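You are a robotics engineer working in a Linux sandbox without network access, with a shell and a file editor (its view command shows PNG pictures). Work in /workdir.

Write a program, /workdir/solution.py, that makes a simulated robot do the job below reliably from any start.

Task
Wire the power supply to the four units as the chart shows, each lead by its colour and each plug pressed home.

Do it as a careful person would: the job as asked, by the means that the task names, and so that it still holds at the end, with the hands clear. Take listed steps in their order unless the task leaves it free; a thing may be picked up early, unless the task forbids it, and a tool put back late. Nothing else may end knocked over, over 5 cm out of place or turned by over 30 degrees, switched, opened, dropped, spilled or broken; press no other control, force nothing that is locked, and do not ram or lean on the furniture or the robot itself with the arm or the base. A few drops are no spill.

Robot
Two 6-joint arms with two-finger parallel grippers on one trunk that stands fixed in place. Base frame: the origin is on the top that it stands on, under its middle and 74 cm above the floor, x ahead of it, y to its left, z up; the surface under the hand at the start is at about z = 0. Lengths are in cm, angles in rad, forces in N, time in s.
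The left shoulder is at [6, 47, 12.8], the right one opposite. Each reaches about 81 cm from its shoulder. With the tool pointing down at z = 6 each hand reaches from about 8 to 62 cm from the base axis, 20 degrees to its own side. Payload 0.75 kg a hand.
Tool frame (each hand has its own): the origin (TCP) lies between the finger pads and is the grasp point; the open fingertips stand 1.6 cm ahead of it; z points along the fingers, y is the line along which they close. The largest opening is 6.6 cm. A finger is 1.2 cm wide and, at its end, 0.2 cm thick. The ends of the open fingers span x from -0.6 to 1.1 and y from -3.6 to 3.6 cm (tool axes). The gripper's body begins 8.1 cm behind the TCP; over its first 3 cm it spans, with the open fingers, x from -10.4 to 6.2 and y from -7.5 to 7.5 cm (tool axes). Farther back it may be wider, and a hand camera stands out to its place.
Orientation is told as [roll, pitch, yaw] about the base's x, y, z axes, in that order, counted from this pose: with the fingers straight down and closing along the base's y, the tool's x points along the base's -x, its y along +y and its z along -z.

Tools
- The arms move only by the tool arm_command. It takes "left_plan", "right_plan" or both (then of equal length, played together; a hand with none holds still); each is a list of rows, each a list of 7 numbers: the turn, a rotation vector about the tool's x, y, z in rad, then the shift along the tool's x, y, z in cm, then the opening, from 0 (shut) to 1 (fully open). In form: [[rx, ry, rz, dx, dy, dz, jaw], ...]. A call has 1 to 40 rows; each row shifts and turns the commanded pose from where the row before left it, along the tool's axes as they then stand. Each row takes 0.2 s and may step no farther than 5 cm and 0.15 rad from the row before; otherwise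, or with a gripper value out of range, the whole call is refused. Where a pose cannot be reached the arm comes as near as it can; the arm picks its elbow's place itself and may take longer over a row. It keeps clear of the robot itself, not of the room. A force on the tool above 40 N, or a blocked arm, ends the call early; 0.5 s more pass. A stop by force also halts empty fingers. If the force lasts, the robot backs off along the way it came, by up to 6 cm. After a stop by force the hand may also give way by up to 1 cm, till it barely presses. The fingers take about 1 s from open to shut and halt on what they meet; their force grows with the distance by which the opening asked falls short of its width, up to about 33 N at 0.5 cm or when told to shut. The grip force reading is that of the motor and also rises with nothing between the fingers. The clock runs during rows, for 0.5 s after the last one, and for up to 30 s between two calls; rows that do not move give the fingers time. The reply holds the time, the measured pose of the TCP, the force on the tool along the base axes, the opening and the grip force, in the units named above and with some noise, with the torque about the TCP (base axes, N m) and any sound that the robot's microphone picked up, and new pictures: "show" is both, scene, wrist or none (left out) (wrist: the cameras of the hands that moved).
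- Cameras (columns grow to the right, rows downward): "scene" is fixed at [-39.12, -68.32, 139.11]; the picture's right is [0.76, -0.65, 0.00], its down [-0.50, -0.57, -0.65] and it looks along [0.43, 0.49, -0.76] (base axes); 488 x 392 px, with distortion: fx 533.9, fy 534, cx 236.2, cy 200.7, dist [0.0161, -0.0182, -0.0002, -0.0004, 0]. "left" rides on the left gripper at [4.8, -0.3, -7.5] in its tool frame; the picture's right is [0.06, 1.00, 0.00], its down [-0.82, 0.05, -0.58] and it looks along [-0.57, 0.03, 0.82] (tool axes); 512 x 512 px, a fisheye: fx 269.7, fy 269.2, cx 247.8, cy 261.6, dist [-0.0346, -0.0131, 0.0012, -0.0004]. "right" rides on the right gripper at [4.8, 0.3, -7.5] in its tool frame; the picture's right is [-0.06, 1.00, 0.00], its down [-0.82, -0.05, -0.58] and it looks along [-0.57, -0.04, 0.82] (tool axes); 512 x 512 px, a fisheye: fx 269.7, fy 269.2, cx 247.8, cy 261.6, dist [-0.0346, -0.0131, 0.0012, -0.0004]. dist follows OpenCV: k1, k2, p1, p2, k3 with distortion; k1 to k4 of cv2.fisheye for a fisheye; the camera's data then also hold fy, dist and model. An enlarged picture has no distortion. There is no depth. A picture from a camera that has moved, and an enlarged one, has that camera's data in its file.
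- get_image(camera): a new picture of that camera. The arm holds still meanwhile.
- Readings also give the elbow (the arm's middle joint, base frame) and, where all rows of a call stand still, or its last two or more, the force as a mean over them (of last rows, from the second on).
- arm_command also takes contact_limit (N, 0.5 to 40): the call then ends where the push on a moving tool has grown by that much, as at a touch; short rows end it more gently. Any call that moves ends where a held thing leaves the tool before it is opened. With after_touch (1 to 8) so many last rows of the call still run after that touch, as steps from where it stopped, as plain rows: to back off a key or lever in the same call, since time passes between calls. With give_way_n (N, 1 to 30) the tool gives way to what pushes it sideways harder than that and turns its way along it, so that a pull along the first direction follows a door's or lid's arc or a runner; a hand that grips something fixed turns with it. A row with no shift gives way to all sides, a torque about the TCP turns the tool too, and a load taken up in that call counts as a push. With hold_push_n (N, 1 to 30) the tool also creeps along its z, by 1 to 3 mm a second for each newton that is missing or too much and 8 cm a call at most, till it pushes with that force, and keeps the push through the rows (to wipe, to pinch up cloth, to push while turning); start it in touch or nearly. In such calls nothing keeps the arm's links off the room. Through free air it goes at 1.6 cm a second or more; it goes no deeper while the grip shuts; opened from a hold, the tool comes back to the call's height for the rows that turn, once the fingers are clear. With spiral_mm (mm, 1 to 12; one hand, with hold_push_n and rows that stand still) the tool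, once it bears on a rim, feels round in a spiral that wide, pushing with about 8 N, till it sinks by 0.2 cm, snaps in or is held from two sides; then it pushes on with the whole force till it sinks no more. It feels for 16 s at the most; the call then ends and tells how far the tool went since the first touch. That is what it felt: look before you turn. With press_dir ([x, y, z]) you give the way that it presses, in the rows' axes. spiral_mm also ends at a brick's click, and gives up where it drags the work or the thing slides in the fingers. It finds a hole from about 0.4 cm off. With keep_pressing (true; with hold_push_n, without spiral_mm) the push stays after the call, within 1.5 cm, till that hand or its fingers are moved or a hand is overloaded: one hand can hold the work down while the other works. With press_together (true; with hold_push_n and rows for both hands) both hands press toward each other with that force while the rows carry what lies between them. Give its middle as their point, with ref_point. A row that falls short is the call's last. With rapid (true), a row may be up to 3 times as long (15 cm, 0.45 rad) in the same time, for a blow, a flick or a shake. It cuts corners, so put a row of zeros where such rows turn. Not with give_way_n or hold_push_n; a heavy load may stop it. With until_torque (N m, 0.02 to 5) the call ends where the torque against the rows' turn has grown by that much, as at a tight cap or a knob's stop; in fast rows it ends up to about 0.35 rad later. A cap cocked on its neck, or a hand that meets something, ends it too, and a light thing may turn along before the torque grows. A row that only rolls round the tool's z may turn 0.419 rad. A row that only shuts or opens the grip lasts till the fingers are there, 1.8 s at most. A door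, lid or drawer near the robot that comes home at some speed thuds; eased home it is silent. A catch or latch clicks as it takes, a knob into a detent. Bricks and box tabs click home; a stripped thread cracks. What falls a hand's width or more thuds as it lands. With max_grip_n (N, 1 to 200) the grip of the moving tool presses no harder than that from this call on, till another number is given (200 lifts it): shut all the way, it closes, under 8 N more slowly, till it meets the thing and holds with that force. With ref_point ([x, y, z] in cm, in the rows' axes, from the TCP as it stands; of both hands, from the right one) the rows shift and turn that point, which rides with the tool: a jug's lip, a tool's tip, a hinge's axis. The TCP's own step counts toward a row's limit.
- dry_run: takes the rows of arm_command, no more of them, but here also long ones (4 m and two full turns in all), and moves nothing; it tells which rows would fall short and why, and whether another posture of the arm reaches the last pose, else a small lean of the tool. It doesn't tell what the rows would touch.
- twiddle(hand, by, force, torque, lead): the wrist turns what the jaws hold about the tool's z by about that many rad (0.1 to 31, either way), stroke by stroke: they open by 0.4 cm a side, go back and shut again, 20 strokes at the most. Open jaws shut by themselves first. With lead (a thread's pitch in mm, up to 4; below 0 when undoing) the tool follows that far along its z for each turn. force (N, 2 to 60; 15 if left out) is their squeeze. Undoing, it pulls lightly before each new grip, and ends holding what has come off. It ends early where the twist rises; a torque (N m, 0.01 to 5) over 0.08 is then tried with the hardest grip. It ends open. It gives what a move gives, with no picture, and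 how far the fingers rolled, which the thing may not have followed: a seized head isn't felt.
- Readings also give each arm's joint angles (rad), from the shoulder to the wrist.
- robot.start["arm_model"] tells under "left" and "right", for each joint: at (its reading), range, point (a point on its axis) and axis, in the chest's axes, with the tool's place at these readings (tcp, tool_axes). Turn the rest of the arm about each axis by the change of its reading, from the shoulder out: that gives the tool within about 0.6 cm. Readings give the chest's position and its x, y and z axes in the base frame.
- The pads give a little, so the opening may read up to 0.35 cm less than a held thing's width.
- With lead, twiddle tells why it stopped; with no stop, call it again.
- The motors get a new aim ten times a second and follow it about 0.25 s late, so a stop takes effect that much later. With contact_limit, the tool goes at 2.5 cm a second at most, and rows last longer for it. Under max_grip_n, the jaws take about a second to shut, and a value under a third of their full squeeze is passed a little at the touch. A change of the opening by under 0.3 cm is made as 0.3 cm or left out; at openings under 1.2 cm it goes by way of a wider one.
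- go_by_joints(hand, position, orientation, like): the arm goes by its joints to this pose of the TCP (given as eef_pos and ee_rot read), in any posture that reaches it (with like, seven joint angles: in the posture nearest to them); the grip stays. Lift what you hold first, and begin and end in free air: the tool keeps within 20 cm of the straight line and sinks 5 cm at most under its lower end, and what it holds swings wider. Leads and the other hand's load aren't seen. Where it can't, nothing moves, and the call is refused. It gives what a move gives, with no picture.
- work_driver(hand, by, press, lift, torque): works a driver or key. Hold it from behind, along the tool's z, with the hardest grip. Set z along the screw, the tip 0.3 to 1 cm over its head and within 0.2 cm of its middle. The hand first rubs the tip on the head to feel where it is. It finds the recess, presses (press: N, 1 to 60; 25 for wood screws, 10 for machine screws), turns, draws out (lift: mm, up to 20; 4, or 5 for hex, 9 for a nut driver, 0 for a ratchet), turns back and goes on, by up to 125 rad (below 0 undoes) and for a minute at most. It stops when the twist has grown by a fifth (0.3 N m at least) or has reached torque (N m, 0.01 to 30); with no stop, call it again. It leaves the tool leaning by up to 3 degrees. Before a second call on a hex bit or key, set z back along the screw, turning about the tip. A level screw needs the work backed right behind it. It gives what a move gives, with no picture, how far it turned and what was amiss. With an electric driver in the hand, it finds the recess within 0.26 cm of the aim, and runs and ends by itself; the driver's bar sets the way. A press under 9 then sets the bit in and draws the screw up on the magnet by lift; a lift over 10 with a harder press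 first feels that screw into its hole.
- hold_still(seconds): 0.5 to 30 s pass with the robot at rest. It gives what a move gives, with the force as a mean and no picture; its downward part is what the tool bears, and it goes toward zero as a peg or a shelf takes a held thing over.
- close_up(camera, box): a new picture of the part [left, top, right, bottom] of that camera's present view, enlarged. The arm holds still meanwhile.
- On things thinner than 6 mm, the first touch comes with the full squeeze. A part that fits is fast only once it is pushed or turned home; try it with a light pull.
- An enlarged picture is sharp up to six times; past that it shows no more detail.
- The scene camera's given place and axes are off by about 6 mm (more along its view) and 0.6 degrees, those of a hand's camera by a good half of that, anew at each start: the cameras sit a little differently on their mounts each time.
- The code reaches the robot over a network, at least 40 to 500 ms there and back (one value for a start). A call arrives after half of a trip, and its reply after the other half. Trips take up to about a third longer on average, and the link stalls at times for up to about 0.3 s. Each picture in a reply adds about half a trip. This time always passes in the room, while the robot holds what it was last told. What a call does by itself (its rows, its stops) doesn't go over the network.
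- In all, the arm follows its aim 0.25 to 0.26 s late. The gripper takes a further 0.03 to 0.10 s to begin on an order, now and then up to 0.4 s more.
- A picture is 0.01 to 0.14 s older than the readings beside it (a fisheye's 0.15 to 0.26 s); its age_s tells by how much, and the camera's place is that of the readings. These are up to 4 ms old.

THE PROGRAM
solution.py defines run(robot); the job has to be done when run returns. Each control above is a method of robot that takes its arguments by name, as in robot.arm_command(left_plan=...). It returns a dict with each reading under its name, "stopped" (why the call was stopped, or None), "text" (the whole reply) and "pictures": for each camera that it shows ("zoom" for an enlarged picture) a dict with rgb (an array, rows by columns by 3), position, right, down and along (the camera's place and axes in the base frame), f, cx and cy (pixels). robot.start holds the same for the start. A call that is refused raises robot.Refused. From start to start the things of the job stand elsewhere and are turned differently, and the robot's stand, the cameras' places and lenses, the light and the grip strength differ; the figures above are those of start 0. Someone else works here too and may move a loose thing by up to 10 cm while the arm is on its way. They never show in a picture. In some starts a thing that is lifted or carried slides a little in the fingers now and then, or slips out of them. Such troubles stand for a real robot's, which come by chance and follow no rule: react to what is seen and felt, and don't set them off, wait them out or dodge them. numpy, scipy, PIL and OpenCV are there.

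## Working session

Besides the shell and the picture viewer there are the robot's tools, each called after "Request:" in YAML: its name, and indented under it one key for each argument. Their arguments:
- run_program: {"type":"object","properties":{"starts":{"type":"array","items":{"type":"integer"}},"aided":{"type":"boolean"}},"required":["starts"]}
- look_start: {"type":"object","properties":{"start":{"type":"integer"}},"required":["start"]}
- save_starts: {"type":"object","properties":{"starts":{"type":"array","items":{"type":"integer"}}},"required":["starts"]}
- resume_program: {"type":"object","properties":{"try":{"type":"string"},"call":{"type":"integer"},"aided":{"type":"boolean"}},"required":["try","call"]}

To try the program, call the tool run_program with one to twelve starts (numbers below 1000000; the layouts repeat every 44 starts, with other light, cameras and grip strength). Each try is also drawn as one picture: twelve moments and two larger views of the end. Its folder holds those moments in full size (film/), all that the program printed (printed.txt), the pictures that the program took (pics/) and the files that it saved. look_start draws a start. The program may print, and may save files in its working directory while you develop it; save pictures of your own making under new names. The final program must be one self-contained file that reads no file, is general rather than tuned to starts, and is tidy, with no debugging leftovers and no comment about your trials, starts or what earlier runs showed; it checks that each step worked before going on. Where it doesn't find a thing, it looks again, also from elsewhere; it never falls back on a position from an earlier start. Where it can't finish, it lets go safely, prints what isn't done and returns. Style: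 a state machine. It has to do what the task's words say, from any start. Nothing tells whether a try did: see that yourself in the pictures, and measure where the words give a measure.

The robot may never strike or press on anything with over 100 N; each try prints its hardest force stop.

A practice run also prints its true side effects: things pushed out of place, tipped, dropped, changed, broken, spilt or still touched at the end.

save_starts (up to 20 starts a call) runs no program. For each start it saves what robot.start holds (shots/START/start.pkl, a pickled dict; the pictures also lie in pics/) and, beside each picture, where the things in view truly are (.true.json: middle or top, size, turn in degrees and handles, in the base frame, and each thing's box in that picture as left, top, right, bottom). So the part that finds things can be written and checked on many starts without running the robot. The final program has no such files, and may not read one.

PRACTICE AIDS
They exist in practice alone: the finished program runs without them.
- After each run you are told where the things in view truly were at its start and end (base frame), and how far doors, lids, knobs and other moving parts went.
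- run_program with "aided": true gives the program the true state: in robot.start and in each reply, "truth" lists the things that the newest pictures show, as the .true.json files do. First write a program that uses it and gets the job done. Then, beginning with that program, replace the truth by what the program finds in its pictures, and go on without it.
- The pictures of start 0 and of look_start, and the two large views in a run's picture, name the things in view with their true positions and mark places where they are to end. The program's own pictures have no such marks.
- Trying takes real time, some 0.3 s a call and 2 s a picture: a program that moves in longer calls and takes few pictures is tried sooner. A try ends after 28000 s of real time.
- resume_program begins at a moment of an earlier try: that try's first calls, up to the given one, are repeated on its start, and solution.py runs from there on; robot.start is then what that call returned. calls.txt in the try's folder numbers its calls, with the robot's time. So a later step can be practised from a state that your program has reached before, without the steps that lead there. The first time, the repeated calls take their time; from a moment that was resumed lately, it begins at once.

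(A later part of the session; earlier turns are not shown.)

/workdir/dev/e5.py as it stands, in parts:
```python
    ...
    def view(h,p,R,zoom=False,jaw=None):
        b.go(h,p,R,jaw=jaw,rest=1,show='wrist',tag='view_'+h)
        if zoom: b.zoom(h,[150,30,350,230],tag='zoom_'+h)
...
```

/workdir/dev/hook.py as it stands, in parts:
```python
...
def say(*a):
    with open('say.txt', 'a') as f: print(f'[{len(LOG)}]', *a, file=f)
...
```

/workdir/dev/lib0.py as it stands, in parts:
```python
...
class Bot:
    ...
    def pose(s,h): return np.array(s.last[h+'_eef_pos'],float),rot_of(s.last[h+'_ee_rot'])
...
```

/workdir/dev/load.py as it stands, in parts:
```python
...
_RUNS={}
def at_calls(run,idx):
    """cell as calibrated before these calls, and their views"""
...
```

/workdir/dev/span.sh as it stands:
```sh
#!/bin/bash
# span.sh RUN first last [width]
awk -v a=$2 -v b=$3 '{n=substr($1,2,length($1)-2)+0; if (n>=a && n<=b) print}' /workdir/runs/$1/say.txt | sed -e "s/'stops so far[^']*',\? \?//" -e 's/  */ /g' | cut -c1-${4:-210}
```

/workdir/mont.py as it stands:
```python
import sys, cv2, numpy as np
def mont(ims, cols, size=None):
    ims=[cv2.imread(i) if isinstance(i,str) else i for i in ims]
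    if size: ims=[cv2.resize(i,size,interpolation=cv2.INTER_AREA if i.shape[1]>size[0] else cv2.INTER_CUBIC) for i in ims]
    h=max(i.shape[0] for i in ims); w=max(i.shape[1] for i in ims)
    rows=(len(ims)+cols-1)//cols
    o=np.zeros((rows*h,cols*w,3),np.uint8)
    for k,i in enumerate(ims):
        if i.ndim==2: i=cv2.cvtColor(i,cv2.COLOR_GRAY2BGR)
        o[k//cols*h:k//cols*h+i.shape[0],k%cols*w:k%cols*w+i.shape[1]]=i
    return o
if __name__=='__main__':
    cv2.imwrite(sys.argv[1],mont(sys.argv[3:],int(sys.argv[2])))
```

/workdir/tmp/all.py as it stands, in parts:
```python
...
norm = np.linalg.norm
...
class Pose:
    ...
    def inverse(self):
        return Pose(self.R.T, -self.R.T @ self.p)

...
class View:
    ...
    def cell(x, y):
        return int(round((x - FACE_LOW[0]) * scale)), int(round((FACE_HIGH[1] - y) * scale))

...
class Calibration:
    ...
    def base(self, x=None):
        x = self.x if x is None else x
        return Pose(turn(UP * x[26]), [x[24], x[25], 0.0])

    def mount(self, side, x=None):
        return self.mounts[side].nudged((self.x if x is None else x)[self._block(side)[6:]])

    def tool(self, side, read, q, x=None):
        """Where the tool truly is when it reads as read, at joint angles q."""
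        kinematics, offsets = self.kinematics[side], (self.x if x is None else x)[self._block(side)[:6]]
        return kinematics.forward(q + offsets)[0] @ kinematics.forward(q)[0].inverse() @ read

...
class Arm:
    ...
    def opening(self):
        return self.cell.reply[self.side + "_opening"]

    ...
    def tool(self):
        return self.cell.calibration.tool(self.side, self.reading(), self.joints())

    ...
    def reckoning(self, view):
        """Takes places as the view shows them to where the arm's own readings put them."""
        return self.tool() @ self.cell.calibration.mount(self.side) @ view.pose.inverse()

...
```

```bash
cd /workdir && dev/span.sh 025_start10 200 226 200; cat dev/load.py; cat src/40_plug.py
```

```text
[200] look left marks 10 tool [19.17 6.45 12.37] resid [ 0.02 0.03 -0.08]
[202] look left marks 7 tool [19.62 13.06 12.56] resid [-0.01 0.04 0.01]
[202] note blue ['[16.08 38.51 0.52] ax[-0.93 -0.32 -0.16] s0.97', '[17.93 34.63 0.88] ax[-0.92 -0.35 -0.18] s0.94'] 2 TRUE [16.4, 38.2, 0.7] y113 t90 [18.0, 34.4, 0.7] y113 t90
[202] note yellow ['[9.26 9.39 0.68] ax[-1. -0.04 0. ] s0.98'] 1 TRUE [9.4, 9.2, 0.7] y92 t90 [29.5, 4.0, 6.0] y-71 t3
[202] note green ['[ 24.68 -10.39 0.48] ax[-0.72 0.68 0.16] s0.94', '[ 22.32 -14. 0.46] ax[-0.46 0.84 0.28] s0.82'] 2 TRUE [24.7, -10.3, 0.7] y58 t90 [22.4, -13.8, 0.7] y58 t90
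[202] == make_plan yellow t=296 wall=869
[202] plan left 64 cost 7.9 yellow [9.26 9.39 0.68] C 
[202] == pick yellow t=296 wall=869
[204] loose [9.27 9.38 0.64] ax[-0.99 -0.04 -0.11] s0.97 inhand [ 0.38 -0.16 8.66] F 3.8 TRUE [9.4, 9.2, 0.7] y92 t90 [29.5, 4.0, 6.0] y-71 t3
[206] loose [9.31 9.37 0.64] ax[-0.99 -0.03 -0.15] s0.97 inhand [0.09 0.23 4.07] F 4.7 TRUE [9.4, 9.2, 0.7] y92 t90 [29.5, 4.0, 6.0] y-71 t3
[211] loose [9.31 9.39 0.64] ax[-1. -0.03 -0.03] s0.96 inhand [ 0.23 -0.18 1.13] F 3.5 TRUE [9.4, 9.2, 0.7] y92 t90 [29.5, 4.0, 6.0] y-71 t3
[212] grip 0.0 1.16 [9.86 9.57 1.65]
[213] picked 1.22 [ 0.23 -0.18 1.13] ax[ 0.94 -0.01 0.33] s0.96
[213] == carry yellow t=311 wall=903
[213] !! SETBACK carry the yellow plug cannot be seated as it is held []
[213] == recover yellow t=311 wall=903
[214] relax [] [ 9.83 10.05 4.51] [-0.5 -1.3 0.1]
[215] == relay yellow t=313 wall=913
[219] relax [] [12.96 13.91 1.85] [ 1.8 -6.6 0.7]
[220] grip 2.6 2.57 [13.01 13.95 1.82]
[221] == choose_lead yellow t=322 wall=954
[221] == find_plugs yellow t=322 wall=954
[223] look left marks 8 tool [14.05 12.37 13.61] resid [ 0.06 -0.05 0.17]
[225] look left marks 11 tool [12.73 20.95 12.9 ] resid [-0.01 0.03 -0.03]
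[225] note blue ['[17.55 33.51 1.79] ax[-0.41 0.49 -0.77] s0.95', '[16.01 37.38 1.61] ax[-0.45 0.56 -0.69] s0.94'] 2 TRUE [16.4, 38.2, 0.7] y113 t90 [18.0, 34.4, 0.7] y113 t90
[225] note yellow ['[ 9.85 14.26 0.69] ax[-0.91 0.41 -0.01] s0.98'] 1 TRUE [10.0, 14.1, 0.7] y66 t90 [29.5, 4.0, 6.0] y-71 t3
[225] note green ['[24.72 -9.96 0.83] ax[-0.69 0.68 0.25] s0.86', '[ 22.52 -13.48 0.86] ax[-0.64 0.72 0.26] s0.85'] 2 TRUE [24.7, -10.3, 0.7] y58 t90 [22.4, -13.8, 0.7] y58 t90
[225] == make_plan yellow t=326 wall=966
[225] plan left 58 cost 7.0 yellow [ 9.85 14.26 0.69] C 
[225] == pick yellow t=326 wall=966
import glob,pickle,sys,json,time
sys.path.insert(0,'/workdir')
exec(compile(''.join(open(f).read() for f in sorted(glob.glob('/workdir/src/*.py'))),'/workdir/tmp/all.py','exec'))
open('/workdir/tmp/all.py','w').write(''.join(open(f).read() for f in sorted(glob.glob('/workdir/src/*.py'))))
from mont import mont
np.set_printoptions(precision=2,suppress=True,linewidth=170)
def read_pose(r,h): return Pose(Rotation.from_euler('xyz',r[h+'_ee_rot']).as_matrix()@FINGERS_DOWN,r[h+'_eef_pos'])
def truth(rep,name): return [t for t in rep.get('truth',[]) if t['name']==name]
def base_pose(t): return Pose(turn(UP*rad(t['yaw'])),[*t['centre'][:2],0])
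def load_run(f):
    d=pickle.load(open(f'/workdir/runs/{f}/log.pkl','rb'))
    def unpack(r):
        r=dict(r); r['pictures']={c:dict(p,rgb=cv2.imdecode(p['rgb'],1) if p['rgb'].ndim<3 else p['rgb']) for c,p in r.get('pictures',{}).items()}; return r
    if isinstance(d,tuple): return unpack(d[0]),[(n,kw,unpack(r)) for n,kw,r in d[1]]
    return unpack(d[0][1]),[(t,{},unpack(r)) for t,r in d[1:]]
class Fake:
    def __init__(s,start): s.start=start
def draw_plug(view,plug,im=None,colour=None):
    im=view.rgb[...,::-1].copy() if im is None else im
    if colour: im[np.abs(view.colour_depth(colour))<.5]=(255,0,255)
    pts,_,tr=plug_outline(plug.centre[None],plug.axis[None],view.pose.p)
    for p,t,s in zip(view.pixels(pts[0]),tr[0],view.shows(pts[0])): cv2.circle(im,tuple(np.round(p*16).astype(int).tolist()),20,(0,255,0) if t and s else (0,0,255),-1,cv2.LINE_AA,4)
    for a in (PIN_TIP,RELIEF_END): cv2.circle(im,tuple(np.round(view.pixels(plug.at(a))*16).astype(int).tolist()),30,(255,255,0),-1,cv2.LINE_AA,4)
    return im
def replay_views(f,cell,side='left',learn=True):
    """views of a logged run: list of (index, view, truth, tool)"""
    first,log=load_run(f); out=[]; a=cell.arms[side]; last=None
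    for i,(n,kw,r) in enumerate(log):
        if side+'_eef_pos' in r: cell.reply=r
        for c,p in r['pictures'].items():
            if c==side:
                v=cell._hand_view(a,p); v.marks=cell._sight_base(a,v); last=v
            elif c=='zoom' and kw.get('camera')==side:
                v=View(p,cell.calibration.mount(side),a.opening(),last.light); v.pose=last.pose; v.marks=last.marks
            else: continue
            out.append((i+1,v,r.get('truth',[]),a.tool()))
    return out
_RUNS={}
def at_calls(run,idx):
    """cell as calibrated before these calls, and their views"""
    if run not in _RUNS: _RUNS[run]=(pickle.load(open(f'/workdir/runs/{run}/log.pkl','rb')),pickle.load(open(f'/workdir/runs/{run}/snaps.pkl','rb')))
    (first,log),snaps=_RUNS[run]
    un=lambda r:dict(r,pictures={c:dict(p,rgb=cv2.imdecode(p['rgb'],1)) for c,p in r['pictures'].items()})
    cell=Cell(Fake(un(first))); s=([s for s in snaps if s['calls']<=idx[0]] or snaps[:1])[-1]
    cell.calibration.x,cell.calibration.cov=s['x'].copy(),s['cov'].copy(); cell.room.chart=Pose(*s['chart']); cell.room.seated.update(s['seated'])
    for c,v in s['loose'].items(): cell.room.loose[c]=[Plug(*p) for p in v]
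    views=[]
    for i in idx:
        r=un(log[i-1][2]); cell.reply=next(x[2] for x in log[i-1::-1] if 'left_eef_pos' in x[2])
        (c,p),=r['pictures'].items(); a=cell.arms[c]; v=cell._hand_view(a,p); v.marks=cell._sight_base(a,v); views.append(v)
    return cell,views,r.get('truth',[])
def finds(run):
    """(colour, [look call indices]) of each look_round in find_plugs"""
    import re; out=[]; state=None; cur=[]
    for l in open(f'/workdir/runs/{run}/say.txt'):
        m=re.match(r'\[(\d+)\] (.*)',l)
        if not m: continue
        if m[2].startswith('== '): state=m[2].split()[1:3]; cur=[]
        elif m[2].startswith('look') and state[0]=='find_plugs': cur.append(int(m[1]))
        elif m[2].startswith('  note') and cur: out.append((state[1],cur)); cur=[]
    return out


# ---------------------------------------------------------------- plugs

# The plug's profile: places along it, counted from its middle toward the pin, and radii.
PIN = np.array([(2.27, 0.157), (2.105, 0.272), (1.345, 0.272)])
BODY = np.array([(1.345, 0.562), (1.227, 0.639), (-1.106, 0.639), (-1.33, 0.528)])
RELIEF = np.array([(-1.33, 0.392), (-2.27, 0.282)])
CORD = np.array([(-2.27, 0.18), (-3.2, 0.18)])
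PIN_TIP, BODY_FRONT, BODY_REAR, RELIEF_END = PIN[0, 0], BODY[0, 0], BODY[-1, 0], RELIEF[-1, 0]
BODY_RADIUS, CORD_RADIUS, HOME_DEPTH = BODY[1, 1], CORD[0, 1], PIN_TIP - BODY_FRONT

# Balls that cover a plug's coloured parts and the start of its cord: places along it and radii.
PLUG_COVER = np.array([(0.85, 0.76), (0.3, 0.74), (-0.3, 0.74), (-0.85, 0.74), (-1.6, 0.5), (-2.1, 0.42), (-2.6, 0.32),
                       (-3.1, 0.32)])

# Where the outline is sampled: along the sides, and at angles (degrees) round each chamfered end.
SIDE_SAMPLES = np.array([(along, BODY_RADIUS) for along in np.linspace(-1.0, 1.1, 8)]
                        + [(along, np.interp(-along, -RELIEF[:, 0], RELIEF[:, 1])) for along in (-1.75, -2.1)]
                        + [(along, PIN[1, 1]) for along in (1.75, 1.95)])
END_SAMPLES = [(PIN[0], PIN[1], (15, 35, 55, 72, 85)), (BODY[0], BODY[1], (25, 45, 62, 80)),
               (BODY[3], BODY[2], (12, 25, 45, 62)), (RELIEF[1], RELIEF[1], (40,))]


class Plug:
    """A plug's middle and the direction in which its pin points."""

    def __init__(self, centre, axis, score=0.0):
        self.centre, self.axis, self.score = np.array(centre, float), unit(axis), score

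    def at(self, along):
        return self.centre + np.multiply.outer(along, self.axis)

    def moved(self, pose):
        return Plug(pose(self.centre), pose.R @ self.axis, self.score)

    def swung(self, rotvec, pivot):
        axis = turn(rotvec) @ self.axis
        return Plug(self.at(pivot) - pivot * axis, axis)

    @property
    def tip(self):
        return self.at(PIN_TIP)

    @property
    def floor(self):
        """The height of whatever the plug rests on."""
        return max(0.0, min(self.centre[2] - BODY_RADIUS, self.tip[2]))

    def settled(self, eye):
        """A plug that seems to lie just off the table or the base's top, moved onto it along the line of sight."""
        sight, height = self.centre - eye, self.centre[2] - BODY_RADIUS
        gaps = [gap for gap in (height, height - TOP) if -0.45 < gap < 0.65 and abs(self.axis[2]) < 0.25]
        if not gaps or unit(sight)[2] > -0.3:
            return self
        return Plug(self.centre - sight * gaps[0] / sight[2], self.axis, self.score)


def plug_outline(centres, axes, eye):
    """Points on each plug's outline as seen from eye, their outward directions, and which part colour from none."""
    c, a = centres[:, None], axes[:, None]
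    sight = unit(c - eye)
    facing = np.sum(sight * a, axis=2)
    side = unit(np.cross(a, sight))
    along, radii = np.vstack([SIDE_SAMPLES, SIDE_SAMPLES * [1, -1]]).T
    points, normals = [c + along[:, None] * a + radii[:, None] * side], [np.sign(radii)[:, None] * side]
    coloured = [(along < BODY_FRONT) & ((along > BODY_REAR) | (np.abs(facing) < 0.7))]
    for (end, rim), (start, radius), angles in END_SAMPLES:
        angles = rad(np.r_[angles, 180 - np.array(angles)])[:, None]
        sight = unit(c + end * a - eye)
        ahead = np.sign(end) * unit(a - np.sum(a * sight, axis=2, keepdims=True) * sight)
        outward = np.cos(angles) * side + np.sin(angles) * ahead
        lengthwise = np.sum(outward * a, axis=2, keepdims=True)
        radial = outward - lengthwise * a
        on_face = np.abs(lengthwise * (end - start)) > norm(radial, axis=2, keepdims=True) * (radius - rim)
        points.append(c + np.where(on_face, end, start) * a + np.where(on_face, rim, radius) * unit(radial))
        normals.append(outward)
        off_middle = np.abs(np.sum((points[-1] - c) * side, axis=2))
        coloured.append((off_middle > 0.3) | (facing > -0.1) if end == BODY_FRONT else off_middle > 0.45)
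    return tuple(np.concatenate(parts, axis=1) for parts in (points, normals, coloured))


def behind_blocks(base, eye, points):
    """Whether the machine base stands between eye and each point."""
    start = base.local(eye)
    way = (base.local(points) - start)[..., None, None, :] + 1e-9
    cuts = (BLOCKS + [[0.1], [-0.1]] - start) / way
    enter, leave = cuts.min(axis=-2).max(axis=-1), cuts.max(axis=-2).min(axis=-1)
    return np.any((enter < leave) & (enter > 0) & (enter < 1), axis=-1)


class Guesses:
    """Plug poses to be refined, trusted to within swing and, at pivot, shift (a length, or three as columns)."""

    def __init__(self, plugs, shift, swing, pivot=0.0):
        self.pivot, self.places = pivot, np.array([plug.at(pivot) for plug in plugs])
        self.axes = np.array([plug.axis for plug in plugs])
        self.sideways = np.array([across(axis) for axis in self.axes])
        self.trust = np.linalg.inv(block_diag(np.dot(shift, np.eye(3)), swing, swing)).T
        self.x = np.zeros((len(plugs), 5))

    def poses(self, change=0.0):
        x = self.x + change
        axes = unit(self.axes + np.einsum("nk,nkj->nj", x[:, 3:], self.sideways))
        return self.places + x[:, :3] - self.pivot * axes, axes

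    def improve(self, misses, weight):
        """One damped Gauss-Newton step; misses(centres, axes) gives a row for each guess."""
        r = misses(*self.poses())
        slope = np.stack([(misses(*self.poses(0.02 * step)) - r) / 0.02 for step in np.eye(5)], axis=2)
        prior = self.trust @ self.trust.T
        normal = np.einsum("nk,nki,nkj->nij", weight, slope, slope) + prior + np.diag([2, 2, 2, 6, 6])
        step = np.linalg.solve(normal, (np.einsum("nk,nki,nk->ni", weight, slope, r) + self.x @ prior)[..., None])
        self.x -= step[..., 0] / np.maximum(1, np.abs(step[..., 0] / [1, 1, 1, 0.35, 0.35]).max(axis=1, keepdims=True))


def fit_edges(view, guesses):
    """The guess that comes to lie best on the edges in an enlarged view, pin included; its score is their strength."""
    image = np.sqrt(cv2.GaussianBlur(view.rgb.astype(np.float32), (0, 0), 1.0) + 4)
    steps = np.arange(-12, 12.1, 0.5)
    for softness in (5, 4, 3, 2, 2, 1.5, 1.2, 1, 1, 1):
        points, normals, _ = plug_outline(*guesses.poses(), view.pose.p)
        pixels = view.pixels(points)
        normals = unit(view.pixels(points + 0.01 * normals) - pixels)
        lines = pixels[:, :, None] + steps[:, None] * normals[:, :, None]
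        profiles = view.sample(image, lines.reshape(len(points), -1, 2)).reshape(*lines.shape[:3], 3)
        rise = norm(profiles[:, :, 4:] - profiles[:, :, :-4], axis=-1)
        rise *= (rise >= ndimage.maximum_filter1d(rise, 7, axis=-1)) \
            & np.all((lines > 0) & (lines < view.size - 1), axis=(2, 3))[..., None]
        strength = rise / (rise + 0.6) / (1 + (steps[2:-2] / (1.5 * softness)) ** 2)
        edges = pixels + steps[2:-2][strength.argmax(axis=-1), None] * normals

        def misses(centres, axes):
            return np.sum((view.pixels(plug_outline(centres, axes, view.pose.p)[0]) - edges) * normals, axis=-1)

        guesses.improve(misses, strength.max(axis=-1) / softness ** 2)
    return max(map(Plug, *guesses.poses(), strength.max(axis=-1).mean(axis=1)), key=lambda plug: plug.score)


class PlugFinder:
    """Fits the plug's shape to the patches of one colour in views of an unchanged scene, leaving out a known twin's."""

    def __init__(self, views, colour, base, twin=None):
        self.views, self.colour, self.base, self.twin = views, colour, base, twin

    def _seen(self, view, points):
        seen = view.shows(points) & ~behind_blocks(self.base, view.pose.p, points)
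        if self.twin is not None:
            balls = self.twin.at(PLUG_COVER[:, 0]) - view.pose.p
            beside = np.sum(balls ** 2, axis=1) - (unit(points - view.pose.p) @ balls.T) ** 2 > PLUG_COVER[:, 1] ** 2
            seen &= beside.all(axis=-1)
        return seen

    def without(self, twin):
        return PlugFinder(self.views, self.colour, self.base, twin)

    def would_show(self, plug):
        return any(norm(plug.centre - view.pose.p) < 40 and self._seen(view, plug.at(np.array([-2.0, 0.0, 1.5]))).all()
                   for view in self.views)

    def _misses(self, centres, axes):
        """How far each outline point lies from the patch's edge, and the plug under the table, in expected errors."""
        misses = []
        for view in self.views:
            points = plug_outline(centres, axes, view.pose.p)[0]
            pixels = view.pixels(points)
            depth = ndimage.map_coordinates(view.colour_depth(self.colour), np.moveaxis(pixels[..., ::-1], -1, 0),
                                            order=1, mode="nearest") + 0.4
            scale = view.focal[0] / norm(points - view.pose.p, axis=2)
            misses.append(depth / np.hypot(0.6, 0.025 * scale))
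        lowest = centres[:, 2:] + np.minimum(PIN_TIP * axes[:, 2:] - 0.1, -BODY_RADIUS + 0.05)
        return np.concatenate(misses + [np.minimum(lowest, 0) / 0.15], axis=1)

    def _usable(self, centres, axes):
        outlines = [plug_outline(centres, axes, view.pose.p) for view in self.views]
        return np.concatenate([coloured & self._seen(view, points)
                               for view, (points, _, coloured) in zip(self.views, outlines)], axis=1)

    def fit(self, guesses):
        """The guess that comes to agree best with the patches."""
        for softness in (12, 10, 8, 6, 5, 4, 3, 3, 2, 2, 2, 2):
            weight = self._usable(*guesses.poses()) / (1 + (self._misses(*guesses.poses())[:, :-1] / softness) ** 2)
            guesses.improve(self._misses, np.c_[weight, np.ones(len(weight))])
        return max(map(self.rated, map(Plug, *guesses.poses())), key=lambda plug: plug.score)

    def sharpen(self, plug, shift=0.4):
        """The plug as the edges in the first view place it; the patches tell little of its lean toward the camera."""
        view = self.views[0]
        sight = unit(plug.at(BODY_FRONT) - view.pose.p)
        hinge = unit(np.cross(plug.axis, sight))
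        guesses = [plug.swung(hinge * angle, BODY_FRONT).moved(Pose(p=far * sight))
                   for angle in rad(np.arange(-24, 25, 4)) for far in (-0.3, 0.0, 0.3)]
        sharp = fit_edges(view, Guesses(guesses, shift, 0.3, BODY_FRONT))
        return Plug(sharp.centre, sharp.axis, plug.score) if sharp.score > 0.36 else plug

    def rated(self, plug):
        """The plug, scored 1 where its silhouette and the patches agree in full and 0 or less where they do not."""
        u, v = across(plug.axis)
        angles = np.linspace(0, 2 * np.pi, 16, endpoint=False)[:, None]
        circle = np.cos(angles) * u + np.sin(angles) * v
        grid = np.stack(np.meshgrid(*[np.linspace(-3.2, 3.2, 65)] * 2), axis=-1)
        errors, weights = [], []
        for view in self.views:
            sight = plug.centre - view.pose.p
            plane = np.array(across(unit(sight)))
            shape = np.zeros(grid.shape[:2], np.uint8)
            for part in (BODY, RELIEF, CORD):
                rays = np.concatenate([plug.at(along) + radius * circle for along, radius in part]) - view.pose.p
                flat = (rays @ plane.T) * (sight @ sight / np.maximum(rays @ sight, 1e-3))[:, None]
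                corners = np.round(np.clip(flat + 3.2, -50, 50) * 160).astype(np.int32)
                cv2.fillConvexPoly(shape, cv2.convexHull(corners), 1, shift=4)
                if part is RELIEF:
                    solid = shape.copy()
            near = cv2.dilate(solid, cv2.getStructuringElement(cv2.MORPH_ELLIPSE, (11, 11))) > 0
            points = plug.centre + grid[near] @ plane
            seen = self._seen(view, points)
            depth = (view.sample(view.colour_depth(self.colour), view.pixels(points), -9) + 0.4) \
                * norm(sight) / view.focal[0]
            inside = shape[near] > 0
            wrong = np.clip(np.where(inside, -depth - 0.04, depth) / 0.06, 0, 1) * np.where(inside, 1, 1.5)
            errors.append(wrong[seen].sum() / solid.sum())
            weights.append(np.sum(seen & inside) / solid.sum())
        return Plug(plug.centre, plug.axis, 1 - (sum(errors) + 0.03) / (sum(weights) + 0.03))

    def _pair(self, plug):
        """Two plugs that lie against each other, if that explains the patch that this one fits but poorly."""
        side = unit(np.cross(plug.axis, UP))
        beside = [Plug(plug.at(ahead) + aside * side, level(heading))
                  for ahead in (-1, 1) for aside in (-1.5, 1.5) for heading in np.arange(8) * np.pi / 4]
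        first, second = self.without(plug).fit(Guesses(beside, 1.5, 1.5)), plug
        for _ in range(2):
            guesses = [second] + [Plug(second.centre, level(heading)) for heading in np.arange(8) * np.pi / 4]
            first, second = self.without(first).fit(Guesses(guesses, 1.0, 1.0)), first
        spines = [plug.at(np.linspace(-1.0, 1.0, 5)) for plug in (first, second)]
        distinct = cdist(*spines).min() > 0.9 and any(
            self.without(second)._seen(view, spines[0]).mean() > 0.7 for view in self.views)
        return [first, second] if distinct and min(first.score, second.score) > max(0.75, plug.score) else []

    def search(self):
        """All plugs that the views agree on, the surest first."""
        heights = np.arange(0.65, 9.5, 0.35)
        starts = []
        for view in self.views:
            for pixel, size in zip(*view.blobs(self.colour)):
                points = np.array([view.on_plane(pixel, height) for height in heights])
                thickness = (size + 0.4) * norm(points - view.pose.p, axis=1) / view.focal[0]
                agreement = -4 * np.abs(thickness - BODY_RADIUS) - 0.02 * heights
                for other in self.views:
                    depth = other.sample(other.colour_depth(self.colour), other.pixels(points), -9)
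                    agreement += self._seen(other, points) * np.clip(
                        depth * norm(points - other.pose.p, axis=1) / other.focal[0], -0.6, 0.6)
                k = np.argmax(agreement)
                if 0.38 < thickness[k] < 1.1:
                    starts.append((agreement[k], points[k]))
        headings = np.arange(8) * np.pi / 4
        axes = [-UP] + [[np.cos(heading), np.sin(heading), -dip] for heading in headings for dip in (0, 1)]
        tried, plugs = [], []
        for _, start in sorted(starts, key=lambda pair: -pair[0]):
            if len(tried) < 8 and all(norm(start - point) > 1.1 for point in tried + [p.centre for p in plugs]):
                tried.append(start)
                plugs.append(self.fit(Guesses([Plug(start, axis) for axis in axes], 2.0, 3.0)))
        best, found = max(plugs, key=lambda plug: plug.score, default=None), []
        if best is not None and 0.3 < best.score < 0.85 and best.centre[2] < 2.5:
            plugs += self._pair(best)
        for plug in sorted(plugs, key=lambda plug: -plug.score):
            if plug.score > 0.6 and all(norm(plug.centre - other.centre) > 1.15 for other in found):
                found.append(plug)
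        return found
```

```bash
cd /workdir; ls -ld --time-style=full-iso start0 runs/001* runs/010* runs/022_start0 runs/025_start6 | head; grep -rn -i "minutes\|until" runs/025_start10/printed.txt | head
```

```text
drwxr-xr-x 2 agent agent 4096 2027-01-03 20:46:02.985356210 +0000 runs/010_start15
drwxr-xr-x 4 agent agent 4096 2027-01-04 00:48:08.182050606 +0000 runs/022_start0
drwxr-xr-x 4 agent agent 4096 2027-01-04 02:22:29.718321263 +0000 runs/025_start6
drwxr-xr-x 3 agent agent 4096 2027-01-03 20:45:49.610904872 +0000 start0ls: cannot access 'runs/001*': No such file or directory
```

```bash
cd /workdir && dev/span.sh 025_start6 288 366 215 | grep -v -E "note (blue|green|yellow)|nudge|bear"
```

```text
[288] look left marks 0 tool [15.16 5.23 12.72] resid [ 0. 0. -0.]
[288] note red ['[9.78 9.45 0.67] ax[-0.91 -0.39 -0.11] s0.98'] 1 TRUE [9.8, 9.4, 0.8] y16 t83 [29.2, 16.5, 6.0] y-4 t0
[288] == make_plan red t=445 wall=1346
[288] plan left 64 cost 5.2 red [9.78 9.45 0.67] A 
[288] == pick red t=445 wall=1346
[290] loose [9.82 9.45 1.05] ax[-0.88 -0.37 -0.29] s0.97 inhand [ 0.64 -0.36 6.7 ] F -2.2 TRUE [9.8, 9.4, 0.8] y16 t83 [29.2, 16.5, 6.0] y-4 t0
[292] loose [9.73 9.48 0.64] ax[-0.91 -0.39 -0.14] s0.97 inhand [-0.16 0.31 5.44] F 5.2 TRUE [9.8, 9.4, 0.8] y16 t83 [29.2, 16.5, 6.0] y-4 t0
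[297] loose [9.79 9.52 0.64] ax[-0.91 -0.39 -0.13] s0.96 inhand [0.17 0.01 1.21] F 5.1 TRUE [9.8, 9.4, 0.8] y16 t83 [29.2, 16.5, 6.0] y-4 t0
[298] grip 0.0 1.15 [10.33 9.7 1.67]
[299] picked 1.15 [0.17 0.01 1.21] ax[0.9 0.01 0.43] s0.96
[299] == carry red t=463 wall=1397
[300] == insert red t=470 wall=1443
[301] look left marks 12 tool [38.45 31.21 10.02] resid [ 0.02 -0.01 0.04]
[302] held [-0.36 -0.13 1.74] ax[0.97 0.17 0.16] s0.82 change 0.44 world [37.24 29.96 9.61] ax[ 0.29 0.11 -0.95] s0.82 tip [ 0.04 -0.03 2.81] TRUE [37.5, 30.1, 9.1] y-136 t44 [29.2, 16.5, 6.0] y-4 t0
[302] !! SETBACK insert the red plug has turned too far in the fingers []
[302] == recover red t=470 wall=1450
[303] relax [] [38.39 31.3 9.6 ] [-1.5 -0.3 2.7]
[304] == relay red t=473 wall=1466
[308] relax [] [13.76 25.65 2.75] [ 0.1 -0.2 3.3]
[309] grip 2.6 2.63 [13.76 25.66 2.73]
[310] == choose_lead red t=485 wall=1525
[310] == find_plugs red t=485 wall=1525
[312] look left marks 9 tool [12.77 28.31 14.4 ] resid [-0. 0. 0.]
[314] look left marks 10 tool [14.18 17.97 12.57] resid [-0.02 0.02 0.03]
[314] note red ['[13.63 25.7 0.72] ax[-0.34 0.94 -0.02] s0.98'] 1 TRUE [13.6, 25.7, 0.7] y-159 t90 [29.2, 16.5, 6.0] y-4 t0
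[314] == make_plan red t=490 wall=1537
[314] plan left 58 cost 3.3 red [13.63 25.7 0.72] A 
[314] == pick red t=490 wall=1537
[316] loose [13.65 25.75 0.64] ax[-0.34 0.94 -0.03] s0.97 inhand [0.01 0.04 7.61] F -1.4 TRUE [13.6, 25.7, 0.7] y-159 t90 [29.2, 16.5, 6.0] y-4 t0
[318] loose [13.65 25.78 0.64] ax[-0.34 0.93 -0.09] s0.97 inhand [0.13 0.01 4.28] F -2.6 TRUE [13.6, 25.7, 0.7] y-159 t90 [29.2, 16.5, 6.0] y-4 t0
[323] loose [13.68 25.76 0.64] ax[-0.35 0.94 -0.02] s0.97 inhand [ 0.04 -0.03 1.41] F 3.0 TRUE [13.6, 25.7, 0.7] y-159 t90 [29.2, 16.5, 6.0] y-4 t0
[324] grip 0.0 1.15 [13.9 25.17 1.84]
[325] picked 1.15 [ 0.04 -0.03 1.41] ax[ 0.89 -0.01 0.46] s0.97
[325] == carry red t=502 wall=1568
[326] == insert red t=508 wall=1592
[327] look left marks 14 tool [38.81 31.14 10.18] resid [0.04 0.01 0.04]
[328] held [-0.18 0.07 1.63] ax[0.8 0.02 0.6 ] s0.97 change 0.70 world [37.86 29.94 9.59] ax[-0.1 -0.14 -0.99] s0.97 tip [-0.26 -0.66 2.72] TRUE [38.0, 30.3, 9.5] y-161 t2 [29.2, 16.5, 6.0] y-4 t0
[330] look left marks 10 tool [38.59 31.44 8.46] resid [ 0.02 -0.01 -0. ]
[331] held [-0.22 0.05 1.49] ax[ 0.93 -0.01 0.37] s0.92 change 0.71 world [37.74 30.41 7.76] ax[ 0.13 0.21 -0.97] s0.92 tip [0.17 0.63 0.95] TRUE [37.8, 30.7, 7.6] y-162 t11 [29.2, 16.5, 6.0] y-4 t0
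[333] look left marks 5 tool [38.42 31.43 9.06] resid [ 0.01 -0.05 0.01]
[334] held [-0.3 0.06 1.76] ax[0.57 0.02 0.82] s0.96 change 1.58 world [37.35 30.06 8.64] ax[-0.32 -0.43 -0.85] s0.96 tip [-1.24 -1.13 2.13] TRUE [37.6, 30.5, 8.5] y-160 t3 [29.2, 16.5, 6.0] y-4 t0
[343] pecked 0.34
[343] == press red t=522 wall=1687
[350] relax [] [38.26 30.75 6.66] [-6.1 1.2 9. ]
[351] look left marks 0 tool [38.26 30.75 6.66] resid [-0. 0. 0.]
[352] held [0.37 0.04 1.48] ax[0.71 0.07 0.7 ] s0.85 change 1.14 world [37.88 30.35 5.23] ax[ 0.14 0.11 -0.98] s0.85 tip [ 0.34 0.34 -1.6 ] TRUE [37.5, 30.1, 5.7] y170 t66 [29.2, 16.5, 6.0] y-4 t0
[352] == release red t=530 wall=1754
[353] relax [] [38.26 30.75 6.66] [-6.3 1.9 7.5]
[354] grip 2.6 2.55 [38.26 30.74 6.66]
[356] feel [0. 0. 4.] [39.58 32.33 12.94] [ 0.5 -0.6 -6.9]
[356] == choose_lead red t=538 wall=1799
[356] == inspect red t=538 wall=1799
[357] look left marks 12 tool [39.58 32.33 12.94] resid [0.01 0.04 0.01]
[358] seated A None dist 15 TRUE [36.7, 29.8, 5.6] y127 t70 [29.2, 16.5, 6.0] y-5 t0
[360] look left marks 15 tool [33.6 38.78 18.89] resid [-0. -0. 0.]
[361] seated A None dist 25 TRUE [36.7, 29.8, 5.6] y127 t70 [29.2, 16.5, 6.0] y-5 t0
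[363] look left marks 11 tool [26.65 22.84 15.66] resid [-0.01 0.02 0.04]
[364] seated A [36.98 29.9 4.63] ax[ 0.59 0.36 -0.72] s0.69 gap -0.94 dist 25 TRUE [36.7, 29.8, 5.6] y127 t70 [29.2, 16.5, 6.0] y-5 t0
[364] == regrip red t=548 wall=1824
[366] look left marks 9 tool [39.7 33.49 15.72] resid [-0.01 0.02 0.04]
```

```bash
cd /workdir && grep -h "  held" runs/025_start*/say.txt runs/022_start*/say.txt | grep -o "change [0-9.inf]*" | awk '{print $2}' | sort -n | awk '{a[NR]=$1} END {for(i=1;i<=20;i++) printf "%s ", a[int(NR*i/20)]; print NR}'; cat dev/pics.py; sed -n 1,60p src/30_base.py
```

```text
inf 0.01 0.01 0.02 0.03 0.04 0.06 0.08 0.10 0.13 0.14 0.16 0.19 0.23 0.26 0.31 0.40 0.67 1.31 3.66 436
# python dev/pics.py run cols size idx...   -> tmp/m.png of the pictures of these calls (1-based)
exec(open('/workdir/dev/load.py').read())
d=pickle.load(open(f'/workdir/runs/{sys.argv[1]}/log.pkl','rb'))[1]; ims=[]
for i in map(int,sys.argv[4:]):
    for c,p in d[i-1][2]['pictures'].items():
        im=cv2.imdecode(p['rgb'],1)[...,::-1].copy(); im=cv2.resize(im,(int(sys.argv[3]),)*2,interpolation=cv2.INTER_AREA)
        cv2.putText(im,f'{i} {c}',(4,16),0,.55,(255,255,255),2); ims.append(im)
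cols=int(sys.argv[2])
while len(ims)%cols: ims.append(0*ims[0])
cv2.imwrite('/workdir/tmp/m.png',np.vstack([np.hstack(ims[i:i+cols]) for i in range(0,len(ims),cols)]))


# ---------------------------------------------------------------- the machine base

# Its own frame: x runs from socket A to socket D, y from the units to the supply, z up from the table.
TOP = 4.6
COLUMNS = np.array([-9.9, -3.3, 3.3, 9.9])
SUPPLY_ROW, UNIT_ROW = 5.5, -3.9
SOCKETS = np.array([(x, y, TOP) for y in (SUPPLY_ROW, UNIT_ROW) for x in COLUMNS])
SOCKET_NAMES = ["A", "B", "C", "D", "PUMP", "BRUSH", "LAMP", "HEATER"]
UNIT_LABEL_HEIGHTS = [1.16, 0.96, 1.18, 0.82]
BLOCKS = np.array([[(-13.5, 2.5, 0.7), (13.5, 9.0, TOP)], [(-14.2, -9.8, 0.7), (14.2, 9.8, 1.1)]]
                  + [[(x - 2.7, -8.7, 0.7), (x + 2.7, -1.3, TOP)] for x in COLUMNS])
FEET, FOOT_RADIUS = np.array([(x, y, 0.0) for x in (-12.5, 12.5) for y in (-8.1, 8.1)]), 0.9
FACE_LOW, FACE_HIGH = np.array([-15.0, -10.5]), np.array([15.0, 10.5])
FINE, COARSE = 20, 6
LETTER_WIDTHS = dict(zip("ABCDEHLMOPRSTUVWY24 ", (72, 72, 72, 72, 67, 72, 61, 83, 78, 67, 72, 67, 61, 72, 67, 94,
                                                  67, 56, 56, 28)))


def lettering(text, size):
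    """Ink cover of text in bold capitals, stretched to fill size = (columns, rows)."""
    font, letters = ImageFont.load_default(100), []
    for letter in text:
        cell = np.zeros((72, LETTER_WIDTHS[letter]), np.uint8)
        if letter != " ":
            sheet = Image.new("L", (160, 160))
            ImageDraw.Draw(sheet).text((20, 10), letter, fill=255, font=font, stroke_width=3)
            left, right = (2, 2) if letter in "ATVWY" else (4, 4) if letter in "COS24" else (7, 4)
            cell[:, left:-right] = sheet.crop(sheet.getbbox()).resize((cell.shape[1] - left - right, 72))
        letters.append(cell)
    strip = Image.fromarray(np.hstack(letters))
    return np.asarray(strip.crop(strip.getbbox()).resize(size, Image.BOX), np.float32) / 255


def draw_top_face():
    """The brightness of the base's top plane as printed, and the marks on it (middle, half size)."""
    scale = 5 * FINE
    face = np.full(((FACE_HIGH - FACE_LOW) * scale).astype(int)[::-1], 0.8, np.float32)
    marks = []

    def cell(x, y):
        return int(round((x - FACE_LOW[0]) * scale)), int(round((FACE_HIGH[1] - y) * scale))

    def write(text, x, y, width, height, shade, pieces):
        (u0, v0), (u1, v1) = cell(x - width / 2, y + height / 2), cell(x + width / 2, y - height / 2)
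        ink = lettering(text, (u1 - u0, v1 - v0))
        face[v0:v1, u0:u1] += ink * (shade - face[v0:v1, u0:u1])
        for k in range(pieces):
            middle = x + width * ((k + 0.5) / pieces - 0.5)
            marks.append((middle, y, width / pieces / 2 + 0.15, height / 2 + 0.2))

    cv2.rectangle(face, cell(*BLOCKS[0, 0, :2]), cell(*BLOCKS[0, 1, :2]), 1.0, -1)
    write("POWER SUPPLY  24 V", 0.0, 8.23, 10.46, 0.7, 0.2, 4)
    for k, x in enumerate(COLUMNS):
        dark = k % 2 == 0
        cv2.rectangle(face, cell(*BLOCKS[2 + k, 0, :2]), cell(*BLOCKS[2 + k, 1, :2]), 0.4 if dark else 1.1, -1)
        write(SOCKET_NAMES[k], x - 1.99, 5.51, 1.54, 1.68, 0.2, 1)
        write(SOCKET_NAMES[4 + k], x + 0.01, -7.31, 4.65, UNIT_LABEL_HEIGHTS[k], 1.5 if dark else 0.2, 3)
    for x, y, _ in SOCKETS:
```

```bash
cd /workdir && python dev/pics.py 025_start6 4 380 302 328 331 334; ls dev; ls runs | tr '\n' ' '
```

```text
brief.sh
common.py
e1.py
e10.py
e11.py
e2.py
e3.py
e4.py
e5.py
e6.py
e7.py
e8.py
e9.py
ed.py
edit.py
geo.py
hook.py
landings.py
layouts.py
lib0.py
load.py
pics.py
rows.py
span.sh
t_base.py
t_cal.py
t_chart.py
t_col.py
t_cord.py
t_dim.py
t_edge.py
t_feas.py
t_fing.py
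t_give.py
t_held.py
t_hook.py
t_map.py
t_plug.py
t_seek.py
t_shape.py
t_sharp.py
t_slack.py
t_snd.py
t_stiff.py
t_tac.py
t_time.py
t_x.py
trace.py
x_foot.py
x_land.py
002_start1 003_start0 004_start15 005_start15 006_start15 007_start10 007_start12 007_start15 008_start1 008_start11 008_start15 008_start2 009_start15 010_start15 011_start15 012_start15 013_start15 014_start15 015_start15 016_start15 017_start15 018_start15 018_start3 019_start0 019_start1 019_start15 019_start2 020_start2 020_start5 021_start0 021_start1 021_start13 021_start16 021_start19 021_start2 021_start5 021_start8 022_start0 022_start1 022_start10 022_start13 022_start15 022_start16 022_start3 022_start4 022_start6 022_start7 022_start8 022_start9 023_start1 023_start3 024_start1 024_start10 024_start13 024_start3 024_start6 024_start9 025_start10 025_start13 025_start6 025_start7 
```

View /workdir/tmp/m.png

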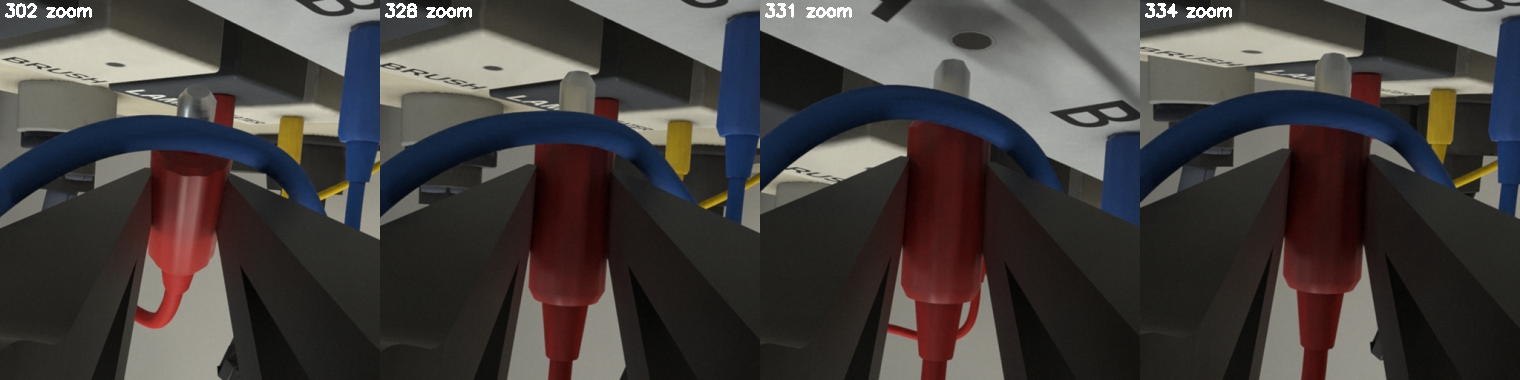

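```bash
cd /workdir && cp -r src tmp/src_025 && cat src/20_view.py dev/edit.py dev/t_sharp.py
```

```text
# ---------------------------------------------------------------- pictures

# Corners of one finger: x, distance from its pad's plane, z (tool axes).
FINGER_HULL = np.array([(-0.6, -0.03, 1.65), (0.8, -0.03, 1.65), (0.8, 0.2, 1.65), (-0.6, 0.2, 1.65),
                        (2.35, 0.45, -4.3), (2.4, 2.55, -4.3), (-2.8, 0.45, -4.6), (2.2, 2.9, -5.0),
                        (-2.0, 0.7, -7.2), (1.8, 0.7, -7.2), (1.8, 2.9, -7.2)])

# Each lead's colour as (red minus green, yellow minus blue) once the light's tint is taken out.
HUES = {"red": (0.66, 0.34), "blue": (-0.2, -0.58), "yellow": (0.13, 0.72), "green": (-0.42, 0.13)}


class View:
    """One picture with its lens and the best estimate of where it was taken from."""

    def __init__(self, picture, mount=None, opening=0.0, light=None):
        self.rgb = np.ascontiguousarray(picture["rgb"], np.uint8)
        self.size = np.array(self.rgb.shape[1::-1])
        self.focal = np.array([picture["f"], picture.get("fy", picture["f"])], float)
        self.centre = np.array([picture["cx"], picture["cy"]], float)
        self.fisheye = picture.get("model") == "fisheye"
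        self.dist = np.array(picture.get("dist", np.zeros(4)), float)
        axes = np.column_stack([picture["right"], picture["down"], picture["along"]])
        self.pose = Pose(Rotation.from_matrix(axes).as_matrix(), picture["position"])
        self.free = np.ones(self.rgb.shape[:2], np.uint8)
        if self.fisheye:
            rows, cols = np.indices(self.free.shape)
            self.free[np.hypot(cols - self.centre[0], rows - self.centre[1]) > 1.02 * self.focal[0]] = 0
        if mount is not None:
            self._mask_gripper(mount, opening)
        self.light = self._light() if light is None else light
        self.marks = 0
        self._outlines = {}

    def _light(self):
        """The colour of the picture's bright parts."""
        value = self.rgb.max(axis=2)
        white = np.percentile(value, 90)
        bright = self.rgb[value >= 0.5 * white] + 1.0
        return np.median(bright / bright.mean(axis=1, keepdims=True), axis=0) * (white + 1)

    def colour_depth(self, colour):
        """For each pixel, how many pixels it lies inside (above 0) or outside a patch of that colour."""
        if colour not in self._outlines:
            tinted = cv2.GaussianBlur(self.rgb.astype(np.float32), (0, 0), 0.6 if self.fisheye else 1.0) / self.light
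            r, g, b = np.moveaxis(tinted / (tinted.max(axis=2, keepdims=True) + 0.05), 2, 0)
            hue = complex(*HUES[colour])
            ratio = ((r - g) + 1j * ((r + g) / 2 - b)) / hue
            share = ratio.real - 2 * np.maximum(np.abs(ratio.imag) - 0.16, 0)
            share = cv2.resize(share.astype(np.float32), None, fx=2, fy=2)
            inside = (share > 0.52).astype(np.uint8)
            inside = cv2.morphologyEx(inside, cv2.MORPH_OPEN, np.ones((3, 3), np.uint8))
            holes, count = ndimage.label(inside == 0)
            inside[(np.bincount(holes.ravel()) < 60)[holes]] = 1
            depth = np.where(inside, cv2.distanceTransform(inside, cv2.DIST_L2, 5) - 0.5,
                             0.5 - np.minimum(cv2.distanceTransform(1 - inside, cv2.DIST_L2, 5), 400))
            self._outlines[colour] = cv2.resize(depth / 2, tuple(self.size), interpolation=cv2.INTER_AREA)
        return self._outlines[colour]

    def blobs(self, colour, least=1.5):
        """The thickest places of the patches of that colour: pixels and radii in pixels."""
        depth = cv2.GaussianBlur(self.colour_depth(colour), (0, 0), 0.7)
        rows, cols = np.nonzero((depth >= least) & (depth >= ndimage.maximum_filter(depth, 5)) & (self.free > 0))
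        found = np.zeros((0, 3))
        for spot in sorted(zip(cols, rows, depth[rows, cols] + 0.5), key=lambda spot: -spot[2]):
            if np.all(norm(found[:, :2] - spot[:2], axis=1) > 2.5 * found[:, 2]):
                found = np.vstack([found, spot])
        return found[:, :2], found[:, 2]

    def _bend(self, r):
        """Radius in the picture, in focal lengths, of a ray's angle (fisheye) or tangent (otherwise)."""
        k, r2 = self.dist, r * r
        if self.fisheye:
            return r * (1 + r2 * (k[0] + r2 * (k[1] + r2 * (k[2] + r2 * k[3]))))
        r2 = np.minimum(r2, 1.0)
        return r * (1 + r2 * (k[0] + r2 * k[1]))

    def pixels_of_local(self, c):
        side = np.hypot(c[..., 0], c[..., 1]) + 1e-9
        if self.fisheye:
            r = self._bend(np.minimum(np.arctan2(side, c[..., 2]), 1.5))
        else:
            r = self._bend(side / np.maximum(c[..., 2], 1e-2))
        return c[..., :2] * (r / side)[..., None] * self.focal + self.centre

    def pixels(self, points, pose=None):
        return self.pixels_of_local((pose or self.pose).local(points))

    def rays(self, pixels):
        xy = (np.asarray(pixels, float) - self.centre) / self.focal
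        bent = norm(xy, axis=-1) + 1e-9
        r = bent.copy()
        for _ in range(6):
            r = np.minimum(r + bent - self._bend(r), 1.5 if self.fisheye else np.inf)
        angle = r if self.fisheye else np.arctan(r)
        local = np.concatenate([xy * (np.sin(angle) / bent)[..., None], np.cos(angle)[..., None]], axis=-1)
        return local @ self.pose.R.T

    def on_plane(self, pixels, height):
        rays = self.rays(pixels)
        return self.pose.p + rays * ((height - self.pose.p[2]) / np.minimum(rays[..., 2:], -1e-3))

    def sample(self, image, pixels, outside=0):
        uv = np.asarray(pixels, np.float32)
        grid = uv if uv.ndim == 3 else uv.reshape(-1, 1, 2)
        values = cv2.remap(image, grid, None, cv2.INTER_LINEAR, borderValue=outside)
        return values.reshape(uv.shape[:-1] + image.shape[2:])

    def shows(self, points):
        """Whether the points fall inside the picture and clear of the gripper."""
        return self.sample(self.free, self.pixels(np.atleast_2d(points))) > 0

    def _mask_gripper(self, mount, opening):
        for side in (-1, 1):
            corners = (FINGER_HULL + [0, opening / 2, 0]) * [1, side, 1]
            for a, b, c in itertools.combinations(mount.local(corners), 3):
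                outline = np.concatenate([np.linspace(p, q, 8) for p, q in ((a, b), (b, c), (c, a))])
                outline = outline[outline[:, 2] > 0.3]
                if len(outline) > 2:
                    polygon = np.clip(self.pixels_of_local(outline), -9000, 9000)
                    cv2.fillPoly(self.free, [np.round(polygon).astype(np.int32)], 0)
def sub(path, old, new):
    path='/workdir/'+path; s=open(path).read(); assert s.count(old)==1,(path,old[:60],s.count(old)); open(path,'w').write(s.replace(old,new))
def between(path, start, end, new):
    """replace from start up to (not including) end"""
    path='/workdir/'+path; s=open(path).read(); assert s.count(start)==1,(path,start,s.count(start))
    i=s.index(start); j=len(s) if end is None else s.index(end,i+1); open(path,'w').write(s[:i]+new+s[j:])
exec(open('/workdir/dev/load.py').read())
import re
f=sys.argv[1]
first,log=load_run(f); cell=Cell(Fake(first))
cell.calibration.x=pickle.load(open(f'/workdir/runs/{f}/snaps.pkl','rb'))[-1]['x']
colour=None
for l in open(f'/workdir/runs/{f}/say.txt'):
    m=re.match(r'\[\d+\] == \w+ (\w+)',l)
    if m: colour=m[1]
    m=re.match(r'\[(\d+)\]\s+(held|loose|inspect \w+) \[(.*?)\] ax\[(.*?)\].*TRUE(.*)',l)
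    if not m or log[int(m[1])-1][0]!='close_up': continue
    i=int(m[1]); n,kw,r=log[i-1]; side=kw['camera']; arm=cell.arms[side]; cell.reply=log[i-3][2]
    wide=cell._hand_view(arm,log[i-2][2]['pictures'][side]); z=cell._hand_view(arm,r['pictures']['zoom'],wide.light)
    g=Plug([float(v) for v in m[3].split()],[float(v) for v in m[4].split()])
    if m[2]=='held': g=g.moved(arm.tool())
    F=PlugFinder([z],colour,cell.calibration.base()); t=time.time()
    a=F.fit(Guesses([g],.5,.1)); b=F.sharpen(a)
    tl=lambda p:f'{np.degrees(angle_between(p.axis,-UP)):.1f}'
    print(i,m[2],'colour',a.centre,tl(a),round(a.score,2),'edges',b.centre,b.axis,tl(b),'dtip',b.tip-g.tip,m[5],round(time.time()-t,2))
```

```bash
cd /workdir && cat > dev/t_heldset.py <<'EOF'
# builds a set of held-plug close-ups with truth
exec(open('/workdir/dev/load.py').read())
import re
out=[]
for f in sys.argv[1:]:
    prev=None; colour=None
    for l in open(f'/workdir/runs/{f}/say.txt'):
        m=re.match(r'\[\d+\] == (\w+) (\w+)',l)
        if m: colour=m[2]; state=m[1]
        m=re.match(r'\[(\d+)\]\s+(held|picked [\d.]+) \[(.*?)\] ax\[(.*?)\]',l)
        if not m: continue
        g=([float(v) for v in m[3].split()],[float(v) for v in m[4].split()])
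        if m[2]!='held': prev=g; picked=g; k=0; continue
        i=int(m[1])
        if state=='insert' and prev:
            try: cell,(view,),_=at_calls(f,[i-1])
            except Exception as e: print(f,i,e); continue
            log=_RUNS[f][0][1]; n,kw,r=log[i-1]; arm=cell.arms[kw['camera']]
            to_view=arm.reckoning(view).inverse()@arm.tool()
            T=[t for t in r.get('truth',[])+log[i-2][2].get('truth',[]) if t['name']==colour+' plug']
            if T:
                t=min(T,key=lambda t:norm(np.array(t['centre'])-to_view.p))
                out.append(dict(run=f,i=i,k=k,colour=colour,pic=r['pictures']['zoom'],light=view.light,pose=(view.pose.R,view.pose.p),to_view=(to_view.R,to_view.p),mount=(cell.calibration.mount(arm.side).R,cell.calibration.mount(arm.side).p),opening=arm.opening(),base=(cell.calibration.base().R,cell.calibration.base().p),prev=prev,picked=picked,truth=(t['centre'],t['tilt']),marks=view.marks))
        prev=g; k+=1
    _RUNS.clear()
pickle.dump(out,open('/workdir/tmp/heldset.pkl','wb')); print(len(out))
EOF
time python dev/t_heldset.py 025_start6 025_start7 025_start10 025_start13 024_start1 024_start3 024_start6 024_start9 022_start0 022_start3 022_start4 022_start9 022_start15 022_start16
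```

```text
196
real	0m31.484s
user	0m31.060s
sys	0m0.910s
```

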